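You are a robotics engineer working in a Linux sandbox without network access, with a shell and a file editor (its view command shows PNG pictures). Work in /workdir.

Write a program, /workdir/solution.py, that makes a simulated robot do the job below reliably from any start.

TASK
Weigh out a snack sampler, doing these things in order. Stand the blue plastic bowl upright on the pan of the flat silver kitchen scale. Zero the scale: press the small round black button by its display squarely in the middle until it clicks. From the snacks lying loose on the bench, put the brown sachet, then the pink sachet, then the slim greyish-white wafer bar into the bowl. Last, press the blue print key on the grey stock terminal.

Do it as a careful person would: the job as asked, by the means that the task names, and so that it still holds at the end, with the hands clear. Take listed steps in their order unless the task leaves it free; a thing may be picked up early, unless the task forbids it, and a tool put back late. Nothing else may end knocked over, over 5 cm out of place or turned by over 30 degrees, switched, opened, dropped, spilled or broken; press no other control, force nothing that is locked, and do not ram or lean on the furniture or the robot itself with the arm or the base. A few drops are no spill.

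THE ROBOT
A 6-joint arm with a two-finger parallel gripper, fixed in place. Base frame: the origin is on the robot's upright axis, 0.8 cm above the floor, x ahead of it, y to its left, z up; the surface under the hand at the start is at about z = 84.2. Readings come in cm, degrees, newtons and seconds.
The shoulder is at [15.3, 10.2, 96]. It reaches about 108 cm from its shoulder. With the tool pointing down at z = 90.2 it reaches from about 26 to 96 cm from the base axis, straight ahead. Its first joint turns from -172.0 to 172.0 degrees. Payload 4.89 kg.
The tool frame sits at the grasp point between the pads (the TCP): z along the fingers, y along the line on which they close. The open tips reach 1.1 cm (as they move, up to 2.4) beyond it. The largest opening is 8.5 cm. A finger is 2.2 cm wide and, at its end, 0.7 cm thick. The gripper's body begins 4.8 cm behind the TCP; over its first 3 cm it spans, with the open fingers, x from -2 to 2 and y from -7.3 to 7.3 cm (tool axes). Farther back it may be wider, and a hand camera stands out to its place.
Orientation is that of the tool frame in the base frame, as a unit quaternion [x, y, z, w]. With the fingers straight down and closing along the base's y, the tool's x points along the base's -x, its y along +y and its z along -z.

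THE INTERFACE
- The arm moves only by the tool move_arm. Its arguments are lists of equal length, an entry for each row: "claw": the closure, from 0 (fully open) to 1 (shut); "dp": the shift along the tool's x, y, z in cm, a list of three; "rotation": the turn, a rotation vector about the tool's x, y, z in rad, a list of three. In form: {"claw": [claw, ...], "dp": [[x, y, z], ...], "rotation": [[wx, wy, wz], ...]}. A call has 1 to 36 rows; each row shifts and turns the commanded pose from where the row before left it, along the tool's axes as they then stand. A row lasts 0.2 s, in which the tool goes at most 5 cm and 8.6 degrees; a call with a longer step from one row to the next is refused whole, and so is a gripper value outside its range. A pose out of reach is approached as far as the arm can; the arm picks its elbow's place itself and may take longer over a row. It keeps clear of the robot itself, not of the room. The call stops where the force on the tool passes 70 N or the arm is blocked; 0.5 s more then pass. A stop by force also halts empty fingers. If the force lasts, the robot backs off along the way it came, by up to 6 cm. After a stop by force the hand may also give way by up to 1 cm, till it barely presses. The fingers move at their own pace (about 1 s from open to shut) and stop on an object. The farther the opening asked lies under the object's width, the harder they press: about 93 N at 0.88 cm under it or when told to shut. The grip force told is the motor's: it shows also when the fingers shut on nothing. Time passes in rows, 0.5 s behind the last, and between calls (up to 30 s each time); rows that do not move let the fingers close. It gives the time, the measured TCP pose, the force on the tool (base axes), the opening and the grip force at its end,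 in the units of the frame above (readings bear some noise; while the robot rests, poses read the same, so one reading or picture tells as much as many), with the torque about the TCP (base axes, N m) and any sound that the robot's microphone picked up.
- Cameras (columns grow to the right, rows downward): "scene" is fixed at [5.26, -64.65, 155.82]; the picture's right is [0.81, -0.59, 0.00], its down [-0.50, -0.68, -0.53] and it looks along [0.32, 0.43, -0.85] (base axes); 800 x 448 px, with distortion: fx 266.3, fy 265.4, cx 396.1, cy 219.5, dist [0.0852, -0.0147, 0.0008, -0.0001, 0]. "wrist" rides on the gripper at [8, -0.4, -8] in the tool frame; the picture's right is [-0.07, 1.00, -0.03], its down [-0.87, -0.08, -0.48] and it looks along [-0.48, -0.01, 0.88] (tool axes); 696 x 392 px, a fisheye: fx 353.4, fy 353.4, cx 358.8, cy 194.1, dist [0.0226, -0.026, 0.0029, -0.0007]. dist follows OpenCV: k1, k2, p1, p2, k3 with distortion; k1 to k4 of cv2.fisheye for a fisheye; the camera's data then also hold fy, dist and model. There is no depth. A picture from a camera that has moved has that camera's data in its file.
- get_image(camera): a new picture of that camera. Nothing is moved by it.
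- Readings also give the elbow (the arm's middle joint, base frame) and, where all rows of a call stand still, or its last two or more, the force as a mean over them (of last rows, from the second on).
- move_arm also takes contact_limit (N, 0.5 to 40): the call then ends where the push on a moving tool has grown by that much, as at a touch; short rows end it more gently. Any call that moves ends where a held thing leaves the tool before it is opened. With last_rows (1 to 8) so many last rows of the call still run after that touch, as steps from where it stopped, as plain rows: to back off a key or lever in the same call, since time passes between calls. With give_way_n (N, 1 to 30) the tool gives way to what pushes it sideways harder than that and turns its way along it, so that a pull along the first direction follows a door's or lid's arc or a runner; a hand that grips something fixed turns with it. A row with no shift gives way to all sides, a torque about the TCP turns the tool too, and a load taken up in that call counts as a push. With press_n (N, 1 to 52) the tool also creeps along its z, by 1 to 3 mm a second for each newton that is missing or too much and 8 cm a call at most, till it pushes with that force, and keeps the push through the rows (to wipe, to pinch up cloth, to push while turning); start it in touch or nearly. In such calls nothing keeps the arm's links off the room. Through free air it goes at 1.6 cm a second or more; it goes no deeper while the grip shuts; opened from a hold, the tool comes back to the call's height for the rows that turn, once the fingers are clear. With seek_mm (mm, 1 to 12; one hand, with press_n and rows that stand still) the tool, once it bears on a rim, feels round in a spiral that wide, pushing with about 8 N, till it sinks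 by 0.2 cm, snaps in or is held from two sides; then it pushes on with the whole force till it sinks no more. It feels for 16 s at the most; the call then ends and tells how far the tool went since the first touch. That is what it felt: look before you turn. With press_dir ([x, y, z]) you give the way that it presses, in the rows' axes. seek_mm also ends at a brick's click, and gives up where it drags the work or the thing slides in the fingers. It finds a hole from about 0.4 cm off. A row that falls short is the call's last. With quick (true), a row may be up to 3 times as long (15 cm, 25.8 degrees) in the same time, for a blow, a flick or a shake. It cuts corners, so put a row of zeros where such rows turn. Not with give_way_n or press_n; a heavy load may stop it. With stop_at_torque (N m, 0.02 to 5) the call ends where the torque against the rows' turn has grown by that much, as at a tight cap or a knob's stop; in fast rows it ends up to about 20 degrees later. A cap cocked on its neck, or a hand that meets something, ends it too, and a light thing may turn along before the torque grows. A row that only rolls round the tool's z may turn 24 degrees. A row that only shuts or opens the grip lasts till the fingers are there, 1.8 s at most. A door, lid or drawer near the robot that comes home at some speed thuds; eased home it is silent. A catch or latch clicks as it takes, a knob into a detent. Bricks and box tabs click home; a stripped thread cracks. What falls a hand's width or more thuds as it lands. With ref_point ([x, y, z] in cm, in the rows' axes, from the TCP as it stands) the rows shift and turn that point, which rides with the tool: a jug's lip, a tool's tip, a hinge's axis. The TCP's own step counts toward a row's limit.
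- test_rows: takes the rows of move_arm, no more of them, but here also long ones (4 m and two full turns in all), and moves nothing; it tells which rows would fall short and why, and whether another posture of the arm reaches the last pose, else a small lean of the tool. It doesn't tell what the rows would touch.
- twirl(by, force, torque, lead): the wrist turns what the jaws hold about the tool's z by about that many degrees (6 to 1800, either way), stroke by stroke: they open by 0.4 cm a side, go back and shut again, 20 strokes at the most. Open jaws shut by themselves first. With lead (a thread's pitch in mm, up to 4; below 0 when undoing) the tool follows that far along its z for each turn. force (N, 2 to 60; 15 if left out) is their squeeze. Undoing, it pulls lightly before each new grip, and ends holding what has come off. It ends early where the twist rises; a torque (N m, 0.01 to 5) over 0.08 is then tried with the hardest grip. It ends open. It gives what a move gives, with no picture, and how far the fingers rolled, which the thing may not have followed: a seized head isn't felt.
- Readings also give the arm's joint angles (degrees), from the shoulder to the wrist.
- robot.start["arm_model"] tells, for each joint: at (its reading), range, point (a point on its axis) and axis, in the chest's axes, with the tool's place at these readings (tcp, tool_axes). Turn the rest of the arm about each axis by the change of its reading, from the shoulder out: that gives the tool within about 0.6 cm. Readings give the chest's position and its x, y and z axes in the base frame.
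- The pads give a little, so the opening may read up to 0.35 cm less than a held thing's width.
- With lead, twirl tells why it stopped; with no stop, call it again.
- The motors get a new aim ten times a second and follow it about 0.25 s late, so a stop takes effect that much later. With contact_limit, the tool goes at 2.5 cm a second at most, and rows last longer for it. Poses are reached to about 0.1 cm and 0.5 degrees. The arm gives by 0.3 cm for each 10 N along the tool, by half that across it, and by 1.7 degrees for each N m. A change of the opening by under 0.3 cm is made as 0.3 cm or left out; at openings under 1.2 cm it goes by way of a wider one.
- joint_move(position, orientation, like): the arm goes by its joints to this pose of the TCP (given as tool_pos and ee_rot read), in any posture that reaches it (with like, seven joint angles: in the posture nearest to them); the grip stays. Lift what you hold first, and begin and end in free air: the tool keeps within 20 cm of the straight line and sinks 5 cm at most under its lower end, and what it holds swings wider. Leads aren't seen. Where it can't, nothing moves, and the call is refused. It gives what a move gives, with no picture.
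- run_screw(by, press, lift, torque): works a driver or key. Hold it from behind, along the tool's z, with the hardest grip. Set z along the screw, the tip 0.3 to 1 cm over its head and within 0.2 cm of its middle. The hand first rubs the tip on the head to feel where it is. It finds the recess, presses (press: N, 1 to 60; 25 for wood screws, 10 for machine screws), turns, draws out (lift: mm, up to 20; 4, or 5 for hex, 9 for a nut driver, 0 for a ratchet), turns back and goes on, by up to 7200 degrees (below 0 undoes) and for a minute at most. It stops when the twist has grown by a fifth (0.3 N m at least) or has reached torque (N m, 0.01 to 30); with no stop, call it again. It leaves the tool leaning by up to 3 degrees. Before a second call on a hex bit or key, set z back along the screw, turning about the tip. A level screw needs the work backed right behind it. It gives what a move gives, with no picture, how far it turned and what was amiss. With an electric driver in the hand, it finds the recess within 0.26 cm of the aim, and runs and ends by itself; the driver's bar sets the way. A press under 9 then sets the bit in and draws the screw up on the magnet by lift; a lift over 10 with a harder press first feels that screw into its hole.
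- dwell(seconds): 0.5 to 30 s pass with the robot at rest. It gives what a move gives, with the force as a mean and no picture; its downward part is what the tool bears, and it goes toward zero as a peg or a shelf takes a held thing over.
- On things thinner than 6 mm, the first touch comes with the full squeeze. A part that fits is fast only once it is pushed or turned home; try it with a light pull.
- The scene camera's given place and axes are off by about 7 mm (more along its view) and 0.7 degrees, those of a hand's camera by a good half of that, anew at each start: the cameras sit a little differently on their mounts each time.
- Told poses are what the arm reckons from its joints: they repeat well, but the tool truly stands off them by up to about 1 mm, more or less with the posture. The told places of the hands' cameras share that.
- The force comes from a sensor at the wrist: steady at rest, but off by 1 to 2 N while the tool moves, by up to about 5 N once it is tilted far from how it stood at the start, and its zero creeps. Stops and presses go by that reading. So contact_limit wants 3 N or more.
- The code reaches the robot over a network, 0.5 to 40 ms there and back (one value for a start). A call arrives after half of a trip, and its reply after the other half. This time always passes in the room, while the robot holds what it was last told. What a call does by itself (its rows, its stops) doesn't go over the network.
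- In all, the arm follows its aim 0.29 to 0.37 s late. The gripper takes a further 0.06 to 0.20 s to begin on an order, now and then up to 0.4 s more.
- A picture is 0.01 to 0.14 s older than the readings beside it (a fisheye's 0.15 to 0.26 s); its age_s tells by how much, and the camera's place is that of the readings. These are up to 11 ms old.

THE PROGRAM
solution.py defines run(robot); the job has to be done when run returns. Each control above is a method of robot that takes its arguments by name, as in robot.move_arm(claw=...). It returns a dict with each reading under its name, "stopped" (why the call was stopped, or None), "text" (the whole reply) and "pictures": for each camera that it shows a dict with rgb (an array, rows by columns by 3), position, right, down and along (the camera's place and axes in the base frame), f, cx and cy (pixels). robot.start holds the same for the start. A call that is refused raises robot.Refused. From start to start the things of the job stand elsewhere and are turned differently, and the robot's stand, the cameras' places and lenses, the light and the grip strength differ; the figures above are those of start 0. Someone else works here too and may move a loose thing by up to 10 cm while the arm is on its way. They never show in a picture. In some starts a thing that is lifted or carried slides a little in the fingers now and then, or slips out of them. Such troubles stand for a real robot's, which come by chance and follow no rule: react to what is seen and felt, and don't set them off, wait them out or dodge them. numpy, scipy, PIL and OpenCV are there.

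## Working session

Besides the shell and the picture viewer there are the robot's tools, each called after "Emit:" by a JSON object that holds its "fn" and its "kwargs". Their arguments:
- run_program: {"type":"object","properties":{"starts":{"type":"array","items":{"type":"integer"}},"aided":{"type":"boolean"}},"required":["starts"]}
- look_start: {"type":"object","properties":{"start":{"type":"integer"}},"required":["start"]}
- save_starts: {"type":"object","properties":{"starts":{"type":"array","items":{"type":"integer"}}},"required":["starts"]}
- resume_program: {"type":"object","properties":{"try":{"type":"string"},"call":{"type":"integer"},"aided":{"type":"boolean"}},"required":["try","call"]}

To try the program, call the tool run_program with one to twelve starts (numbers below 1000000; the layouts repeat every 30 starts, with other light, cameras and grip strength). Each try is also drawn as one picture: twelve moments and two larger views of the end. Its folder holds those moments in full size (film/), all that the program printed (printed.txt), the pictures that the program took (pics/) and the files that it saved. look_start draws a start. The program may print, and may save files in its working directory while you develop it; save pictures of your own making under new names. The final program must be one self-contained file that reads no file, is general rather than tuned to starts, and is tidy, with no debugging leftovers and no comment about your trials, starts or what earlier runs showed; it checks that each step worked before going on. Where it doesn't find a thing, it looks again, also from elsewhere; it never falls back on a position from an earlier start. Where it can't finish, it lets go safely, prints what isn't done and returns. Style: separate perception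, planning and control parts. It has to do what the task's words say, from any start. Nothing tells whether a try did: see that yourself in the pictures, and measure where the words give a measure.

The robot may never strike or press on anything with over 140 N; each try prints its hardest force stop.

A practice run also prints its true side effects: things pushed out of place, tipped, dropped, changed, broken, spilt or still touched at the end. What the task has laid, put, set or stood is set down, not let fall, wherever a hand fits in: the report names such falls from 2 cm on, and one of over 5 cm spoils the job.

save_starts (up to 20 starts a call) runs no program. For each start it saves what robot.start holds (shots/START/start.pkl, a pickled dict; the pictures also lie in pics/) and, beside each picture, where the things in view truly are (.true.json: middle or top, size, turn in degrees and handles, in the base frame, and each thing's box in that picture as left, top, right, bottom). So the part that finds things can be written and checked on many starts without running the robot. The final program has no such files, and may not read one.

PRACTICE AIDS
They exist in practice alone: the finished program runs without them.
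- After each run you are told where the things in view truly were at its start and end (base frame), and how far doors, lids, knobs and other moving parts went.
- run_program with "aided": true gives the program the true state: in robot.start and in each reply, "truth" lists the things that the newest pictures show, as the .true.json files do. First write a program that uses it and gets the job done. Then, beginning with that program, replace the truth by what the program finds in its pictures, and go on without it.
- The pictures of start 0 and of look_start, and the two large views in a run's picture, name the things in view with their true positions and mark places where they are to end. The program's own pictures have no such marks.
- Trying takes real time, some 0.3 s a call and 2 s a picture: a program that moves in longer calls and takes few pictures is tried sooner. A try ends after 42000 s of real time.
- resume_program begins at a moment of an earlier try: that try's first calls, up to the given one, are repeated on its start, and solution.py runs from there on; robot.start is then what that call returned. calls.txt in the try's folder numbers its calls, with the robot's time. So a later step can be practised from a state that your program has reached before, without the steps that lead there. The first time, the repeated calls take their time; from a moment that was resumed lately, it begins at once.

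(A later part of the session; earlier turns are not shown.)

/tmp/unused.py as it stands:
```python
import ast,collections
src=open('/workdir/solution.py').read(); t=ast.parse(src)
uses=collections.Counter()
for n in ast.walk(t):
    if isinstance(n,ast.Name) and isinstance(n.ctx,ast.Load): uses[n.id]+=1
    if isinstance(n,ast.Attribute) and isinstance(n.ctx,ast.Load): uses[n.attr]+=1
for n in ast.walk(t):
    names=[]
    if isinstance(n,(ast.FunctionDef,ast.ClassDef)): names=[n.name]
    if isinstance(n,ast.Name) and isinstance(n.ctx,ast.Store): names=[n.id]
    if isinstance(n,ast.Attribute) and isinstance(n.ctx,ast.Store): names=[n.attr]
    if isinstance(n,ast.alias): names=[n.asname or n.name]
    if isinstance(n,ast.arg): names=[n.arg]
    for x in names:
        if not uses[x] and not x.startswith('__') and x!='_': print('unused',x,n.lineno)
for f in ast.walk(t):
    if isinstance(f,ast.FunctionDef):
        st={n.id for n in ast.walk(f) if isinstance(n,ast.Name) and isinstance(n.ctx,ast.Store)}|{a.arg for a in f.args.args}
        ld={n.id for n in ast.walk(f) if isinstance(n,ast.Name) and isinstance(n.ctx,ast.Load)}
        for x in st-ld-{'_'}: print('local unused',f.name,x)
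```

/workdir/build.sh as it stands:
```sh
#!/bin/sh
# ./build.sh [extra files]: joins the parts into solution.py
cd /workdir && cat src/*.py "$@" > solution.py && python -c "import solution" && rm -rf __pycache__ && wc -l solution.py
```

Emit:
{"fn": "run_program", "kwargs": {"starts": [161,153,157], "aided": true}}

```text
start 161: the program ran to its end; ended at 548 s after 423 calls; force stops 0; side effects: none; picture: runs/034_start161/film.png
truly, at the start (base frame, cm): plastic bowl middle [47.0, -16.9, 88.1], turned -149.0 degrees; kitchen scale pan top [30.7, -43.7, 86.9], turned -139.0 degrees; kitchen scale tare button middle [19.7, -39.5, 87.0], slid to -0.0 (shut 0.0, open 0.2); cocoa biscuit sachet middle [9.1, -44.1, 85.9], turned -12.0 degrees; sugar cracker sachet middle [71.4, -12.9, 85.9], turned 130.0 degrees; coconut wafer bar middle [55.6, -6.8, 86.0], turned -124.0 degrees; print key middle [67.4, -54.9, 89.4], slid to -0.0 (shut 0.0, open 0.3); kitchen scale middle [29.5, -42.3, 86.0], turned -139.0 degrees; checked cloth middle [57.7, -44.3, 87.1], its own corners [[62.9, -53.5, 85.3], [51.4, -52.3, 85.4], [49.9, -34.1, 85.3], [68.9, -46.7, 89.5]], 36% lying open; scanner trigger middle [39.4, -67.4, 88.4], slid to -0.0 (shut 0.0, open 0.4); barcode scanner middle [38.4, -65.6, 88.4], turned -174.0 degrees; save key middle [71.1, -51.8, 89.4], slid to -0.0 (shut 0.0, open 0.3); plus key middle [71.8, -56.4, 89.4], slid to -0.0 (shut 0.0, open 0.3); clear key middle [74.7, -48.6, 89.4], slid to -0.0 (shut 0.0, open 0.3)
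truly, at the end (base frame, cm): plastic bowl middle [31.0, -43.2, 89.9], turned -148.0 degrees; kitchen scale pan top [30.7, -43.7, 86.9], turned -139.0 degrees; kitchen scale tare button middle [19.8, -39.4, 87.0], slid to -0.0 (shut 0.0, open 0.2); cocoa biscuit sachet middle [31.1, -43.6, 89.0]; sugar cracker sachet middle [30.9, -42.9, 90.2]; coconut wafer bar middle [30.8, -43.3, 91.7]; print key middle [67.4, -54.9, 89.4], slid to -0.0 (shut 0.0, open 0.3); plus key middle [71.8, -56.4, 89.4], slid to -0.0 (shut 0.0, open 0.3); save key middle [71.1, -51.8, 89.4], slid to -0.0 (shut 0.0, open 0.3); minus key middle [75.6, -53.2, 89.4], slid to -0.0 (shut 0.0, open 0.3); terminal mode slider middle [74.6, -60.7, 89.8], slid to 0.0 (shut 0.0, open 1.6); clear key middle [74.7, -48.6, 89.4], slid to -0.0 (shut 0.0, open 0.3); stock terminal middle [74.0, -59.8, 90.8], turned -139.0 degrees; terminal power switch middle [79.8, -56.3, 89.8], slid to 1.6 (shut 0.0, open 1.6); checked cloth middle [57.7, -44.3, 87.1], its own corners [[62.9, -53.5, 85.3], [51.4, -52.3, 85.4], [49.9, -34.1, 85.3], [68.9, -46.7, 89.5]], 36% lying open; printer lid middle [89.9, -53.3, 94.7], turned to -0.0 degrees (shut 0.0, open 105.0)
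truly, parts that move: kitchen scale tare button slides from 0 (shut) to 2 (open) mm: -0 at the start, -0 to 2 on the way, -0 at the end; print key slides from 0 (shut) to 3 (open) mm: -0 at the start, -0 to 3 on the way, -0 at the end; scanner trigger slides from 0 (shut) to 4 (open) mm: -0 at the start, -0 to -0 on the way, -0 at the end; save key slides from 0 (shut) to 3 (open) mm: -0 at the start, -0 to -0 on the way, -0 at the end; plus key slides from 0 (shut) to 3 (open) mm: -0 at the start, -0 to -0 on the way, -0 at the end; clear key slides from 0 (shut) to 3 (open) mm: -0 at the start, -0 to -0 on the way, -0 at the end; top bench drawer slides from 0 (shut) to 495 (open) mm: 0 at the start, 0 to 0 on the way, 0 at the end; minus key slides from 0 (shut) to 3 (open) mm: -0 at the start, -0 to -0 on the way, -0 at the end
[67s] DROP 0 at 4.0 before the goal
[133s] DROP 1 at 15.4 before the goal
[142s] Setback while trying to put the brown sachet into the bowl: it is no longer seen or felt between the fingers
[168s] Setback while trying to put the brown sachet into the bowl: a finger came down on something
[183s] Setback while trying to put the brown sachet into the bowl: a finger came down on something
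[214s] Setback while trying to put the brown sachet into the bowl: it is no longer seen or felt between the fingers
[256s] Setback while trying to put the brown sachet into the bowl: it is no longer seen or felt between the fingers
[321s] Setback while trying to put the pink sachet into the bowl: the pink sachet isn't where it was seen
[352s] DROP 2 at 12.0 before the goal
[360s] Setback while trying to put the pink sachet into the bowl: it is no longer seen or felt between the fingers
[457s] DROP 3 at 21.8 before the goal
[466s] Setback while trying to put the wafer bar into the bowl: it is no longer seen or felt between the fingers
[548s] All steps are done.

start 153: the program ran to its end; ended at 454 s after 304 calls; force stops 0; side effects: s sugar was dropped, not set down; sugar cracker sachet was let fall 7 cm into its place; picture: runs/034_start153/film.png
truly, at the start (base frame, cm): plastic bowl middle [45.2, -17.6, 87.4], turned 96.0 degrees; kitchen scale pan top [37.9, -39.7, 86.1], turned -134.0 degrees; kitchen scale tare button middle [26.6, -36.4, 86.2], slid to -0.0 (shut 0.0, open 0.2); cocoa biscuit sachet middle [7.9, -56.0, 85.1], turned -61.0 degrees; sugar cracker sachet middle [91.3, 14.3, 85.1], turned -53.0 degrees; coconut wafer bar middle [58.5, -3.3, 85.2], turned 60.0 degrees; print key middle [74.9, -47.0, 88.6], slid to -0.0 (shut 0.0, open 0.3); kitchen scale middle [36.6, -38.5, 85.2], turned -134.0 degrees; scanner trigger middle [48.2, -63.1, 87.6], slid to -0.0 (shut 0.0, open 0.4); barcode scanner middle [46.4, -62.2, 87.6], turned -140.0 degrees; chocolate wafer box middle [26.2, -69.5, 85.9], turned -91.0 degrees; checked cloth middle [64.1, -37.5, 86.3], its own corners [[70.3, -46.1, 84.6], [58.6, -46.1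, 84.7], [55.2, -28.2, 84.6], [75.5, -38.7, 88.7]], 36% lying open
truly, at the end (base frame, cm): plastic bowl middle [38.2, -38.8, 89.2], turned 156.0 degrees; kitchen scale tare button middle [26.6, -36.4, 86.2], slid to -0.0 (shut 0.0, open 0.2); cocoa biscuit sachet middle [38.3, -38.9, 88.2]; sugar cracker sachet middle [38.8, -37.7, 89.4]; coconut wafer bar middle [38.4, -38.8, 90.8]; print key middle [74.9, -47.0, 88.6], slid to -0.0 (shut 0.0, open 0.3); save key middle [78.1, -43.5, 88.6], slid to -0.0 (shut 0.0, open 0.3); plus key middle [79.3, -48.1, 88.6], slid to -0.0 (shut 0.0, open 0.3); minus key middle [82.8, -44.4, 88.6], slid to -0.0 (shut 0.0, open 0.3); terminal mode slider middle [82.6, -52.1, 89.0], slid to 0.0 (shut 0.0, open 1.6); clear key middle [81.4, -40.0, 88.6], slid to -0.0 (shut 0.0, open 0.3); stock terminal middle [81.9, -51.2, 90.0], turned -133.0 degrees; terminal power switch middle [87.3, -47.0, 89.0], slid to 1.6 (shut 0.0, open 1.6); checked cloth middle [64.1, -37.5, 86.3], its own corners [[70.3, -46.1, 84.6], [58.6, -46.1, 84.7], [55.2, -28.2, 84.6], [75.5, -38.7, 88.7]], 36% lying open; foot charging pin middle [64.5, -58.9, 86.2], slid to -0.0 (shut 0.0, open 0.3); printer lid middle [97.1, -43.1, 93.9], turned to -0.0 degrees (shut 0.0, open 105.0)
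truly, parts that move: kitchen scale tare button slides from 0 (shut) to 2 (open) mm: -0 at the start, -0 to 2 on the way, -0 at the end; print key slides from 0 (shut) to 3 (open) mm: -0 at the start, -0 to 3 on the way, -0 at the end; scanner trigger slides from 0 (shut) to 4 (open) mm: -0 at the start, -0 to -0 on the way, -0 at the end; foot charging pin slides from 0 (shut) to 3 (open) mm: -0 at the start, -0 to -0 on the way, -0 at the end; top bench drawer slides from 0 (shut) to 495 (open) mm: 0 at the start, 0 to 0 on the way, 0 at the end; save key slides from 0 (shut) to 3 (open) mm: -0 at the start, -0 to -0 on the way, -0 at the end; clear key slides from 0 (shut) to 3 (open) mm: -0 at the start, -0 to -0 on the way, -0 at the end; plus key slides from 0 (shut) to 3 (open) mm: -0 at the start, -0 to -0 on the way, -0 at the end
[64s] DROP 0 at 7.4 before the goal
[72s] Setback while trying to stand the bowl on the scale: the bowl didn't touch the pan
[186s] DROP 1 at 17.8 before the goal
[195s] Setback while trying to put the brown sachet into the bowl: it is no longer seen or felt between the fingers
[315s] DROP 2 at 1.5 before the goal
[365s] DROP 3 at 21.4 before the goal
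[374s] Setback while trying to put the wafer bar into the bowl: it is no longer seen or felt between the fingers
[454s] All steps are done.

start 157: the program ran to its end; ended at 476 s after 349 calls; force stops 0; side effects: none; picture: runs/034_start157/film.png
truly, at the start (base frame, cm): plastic bowl middle [53.6, -24.0, 87.1], turned -91.0 degrees; kitchen scale pan top [37.7, -46.4, 85.8], turned -135.0 degrees; kitchen scale tare button middle [26.5, -42.9, 85.9], slid to -0.0 (shut 0.0, open 0.2); cocoa biscuit sachet middle [16.2, -64.4, 84.9], turned -143.0 degrees; sugar cracker sachet middle [89.5, -0.8, 84.9], turned -132.0 degrees; coconut wafer bar middle [64.5, -2.4, 84.9], turned -26.0 degrees; print key middle [75.1, -55.1, 88.3], slid to -0.0 (shut 0.0, open 0.3); kitchen scale middle [36.4, -45.2, 84.9], turned -135.0 degrees
truly, at the end (base frame, cm): plastic bowl middle [37.3, -46.1, 88.9], turned -89.0 degrees; kitchen scale pan top [37.7, -46.4, 85.8], turned -135.0 degrees; sugar cracker sachet middle [37.4, -46.0, 89.3]; print key middle [75.1, -55.1, 88.3], slid to -0.0 (shut 0.0, open 0.3); save key middle [78.6, -51.8, 88.3], slid to -0.0 (shut 0.0, open 0.3); plus key middle [79.5, -56.4, 88.3], slid to -0.0 (shut 0.0, open 0.3); minus key middle [83.1, -52.9, 88.3], slid to -0.0 (shut 0.0, open 0.3); clear key middle [82.0, -48.4, 88.3], slid to -0.0 (shut 0.0, open 0.3); terminal mode slider middle [82.6, -60.5, 88.8], slid to 0.0 (shut 0.0, open 1.6); stock terminal middle [82.0, -59.6, 89.8], turned -136.0 degrees; checked cloth middle [64.8, -45.2, 86.1], its own corners [[70.6, -54.1, 84.3], [58.9, -53.5, 84.4], [56.4, -35.5, 84.3], [76.1, -46.9, 88.4]], 36% lying open; terminal power switch middle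 [87.5, -55.7, 88.8], slid to 1.6 (shut 0.0, open 1.6); printer lid middle [97.5, -52.2, 93.7], turned to -0.0 degrees (shut 0.0, open 105.0); stock terminal plug middle [93.3, -73.4, 101.0], turned -136.0 degrees; vanilla wafer box middle [79.0, -30.0, 85.6], turned -133.0 degrees; scanner trigger middle [48.0, -69.0, 87.3], slid to -0.0 (shut 0.0, open 0.4)
truly, parts that move: kitchen scale tare button slides from 0 (shut) to 2 (open) mm: -0 at the start, -0 to 2 on the way, -0 at the end; print key slides from 0 (shut) to 3 (open) mm: -0 at the start, -0 to 3 on the way, -0 at the end; scanner trigger slides from 0 (shut) to 4 (open) mm: -0 at the start, -0 to -0 on the way, -0 at the end; top bench drawer slides from 0 (shut) to 495 (open) mm: 0 at the start, 0 to 0 on the way, 0 at the end; save key slides from 0 (shut) to 3 (open) mm: -0 at the start, -0 to -0 on the way, -0 at the end; clear key slides from 0 (shut) to 3 (open) mm: -0 at the start, -0 to -0 on the way, -0 at the end; plus key slides from 0 (shut) to 3 (open) mm: -0 at the start, -0 to -0 on the way, -0 at the end; minus key slides from 0 (shut) to 3 (open) mm: -0 at the start, -0 to -0 on the way, -0 at the end
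[63s] DROP 0 at 22.4 before the goal
[71s] Setback while trying to stand the bowl on the scale: the bowl didn't touch the pan
[170s] DROP 1 at 18.7 before the goal
[178s] Setback while trying to put the brown sachet into the bowl: it is no longer seen or felt between the fingers
[269s] DROP 2 at 44.9 before the goal
[279s] Setback while trying to put the pink sachet into the bowl: it is no longer seen or felt between the fingers
[381s] DROP 3 at 35.5 before the goal
[390s] Setback while trying to put the wafer bar into the bowl: it is no longer seen or felt between the fingers
[476s] All steps are done.
```

```bash
cd /workdir && ./build.sh && python /tmp/unused.py; awk 'length>100{print FILENAME": "FNR}' solution.py; grep -n "truth\|open(\|pickle\|_SHOTS\|DROP" solution.py; grep -n "print(" solution.py; md5sum solution.py
```

```text
1401 solution.py
unused run 1395
1178:                print(f"Setback while trying to {name}: {setback}")
1384:    def press_print(self):
1401:    print("Not done: " + "; ".join(name for name, _ in left) if left else "All steps are done.")
092ca9a212046510501906f786fb20f0  solution.py
```

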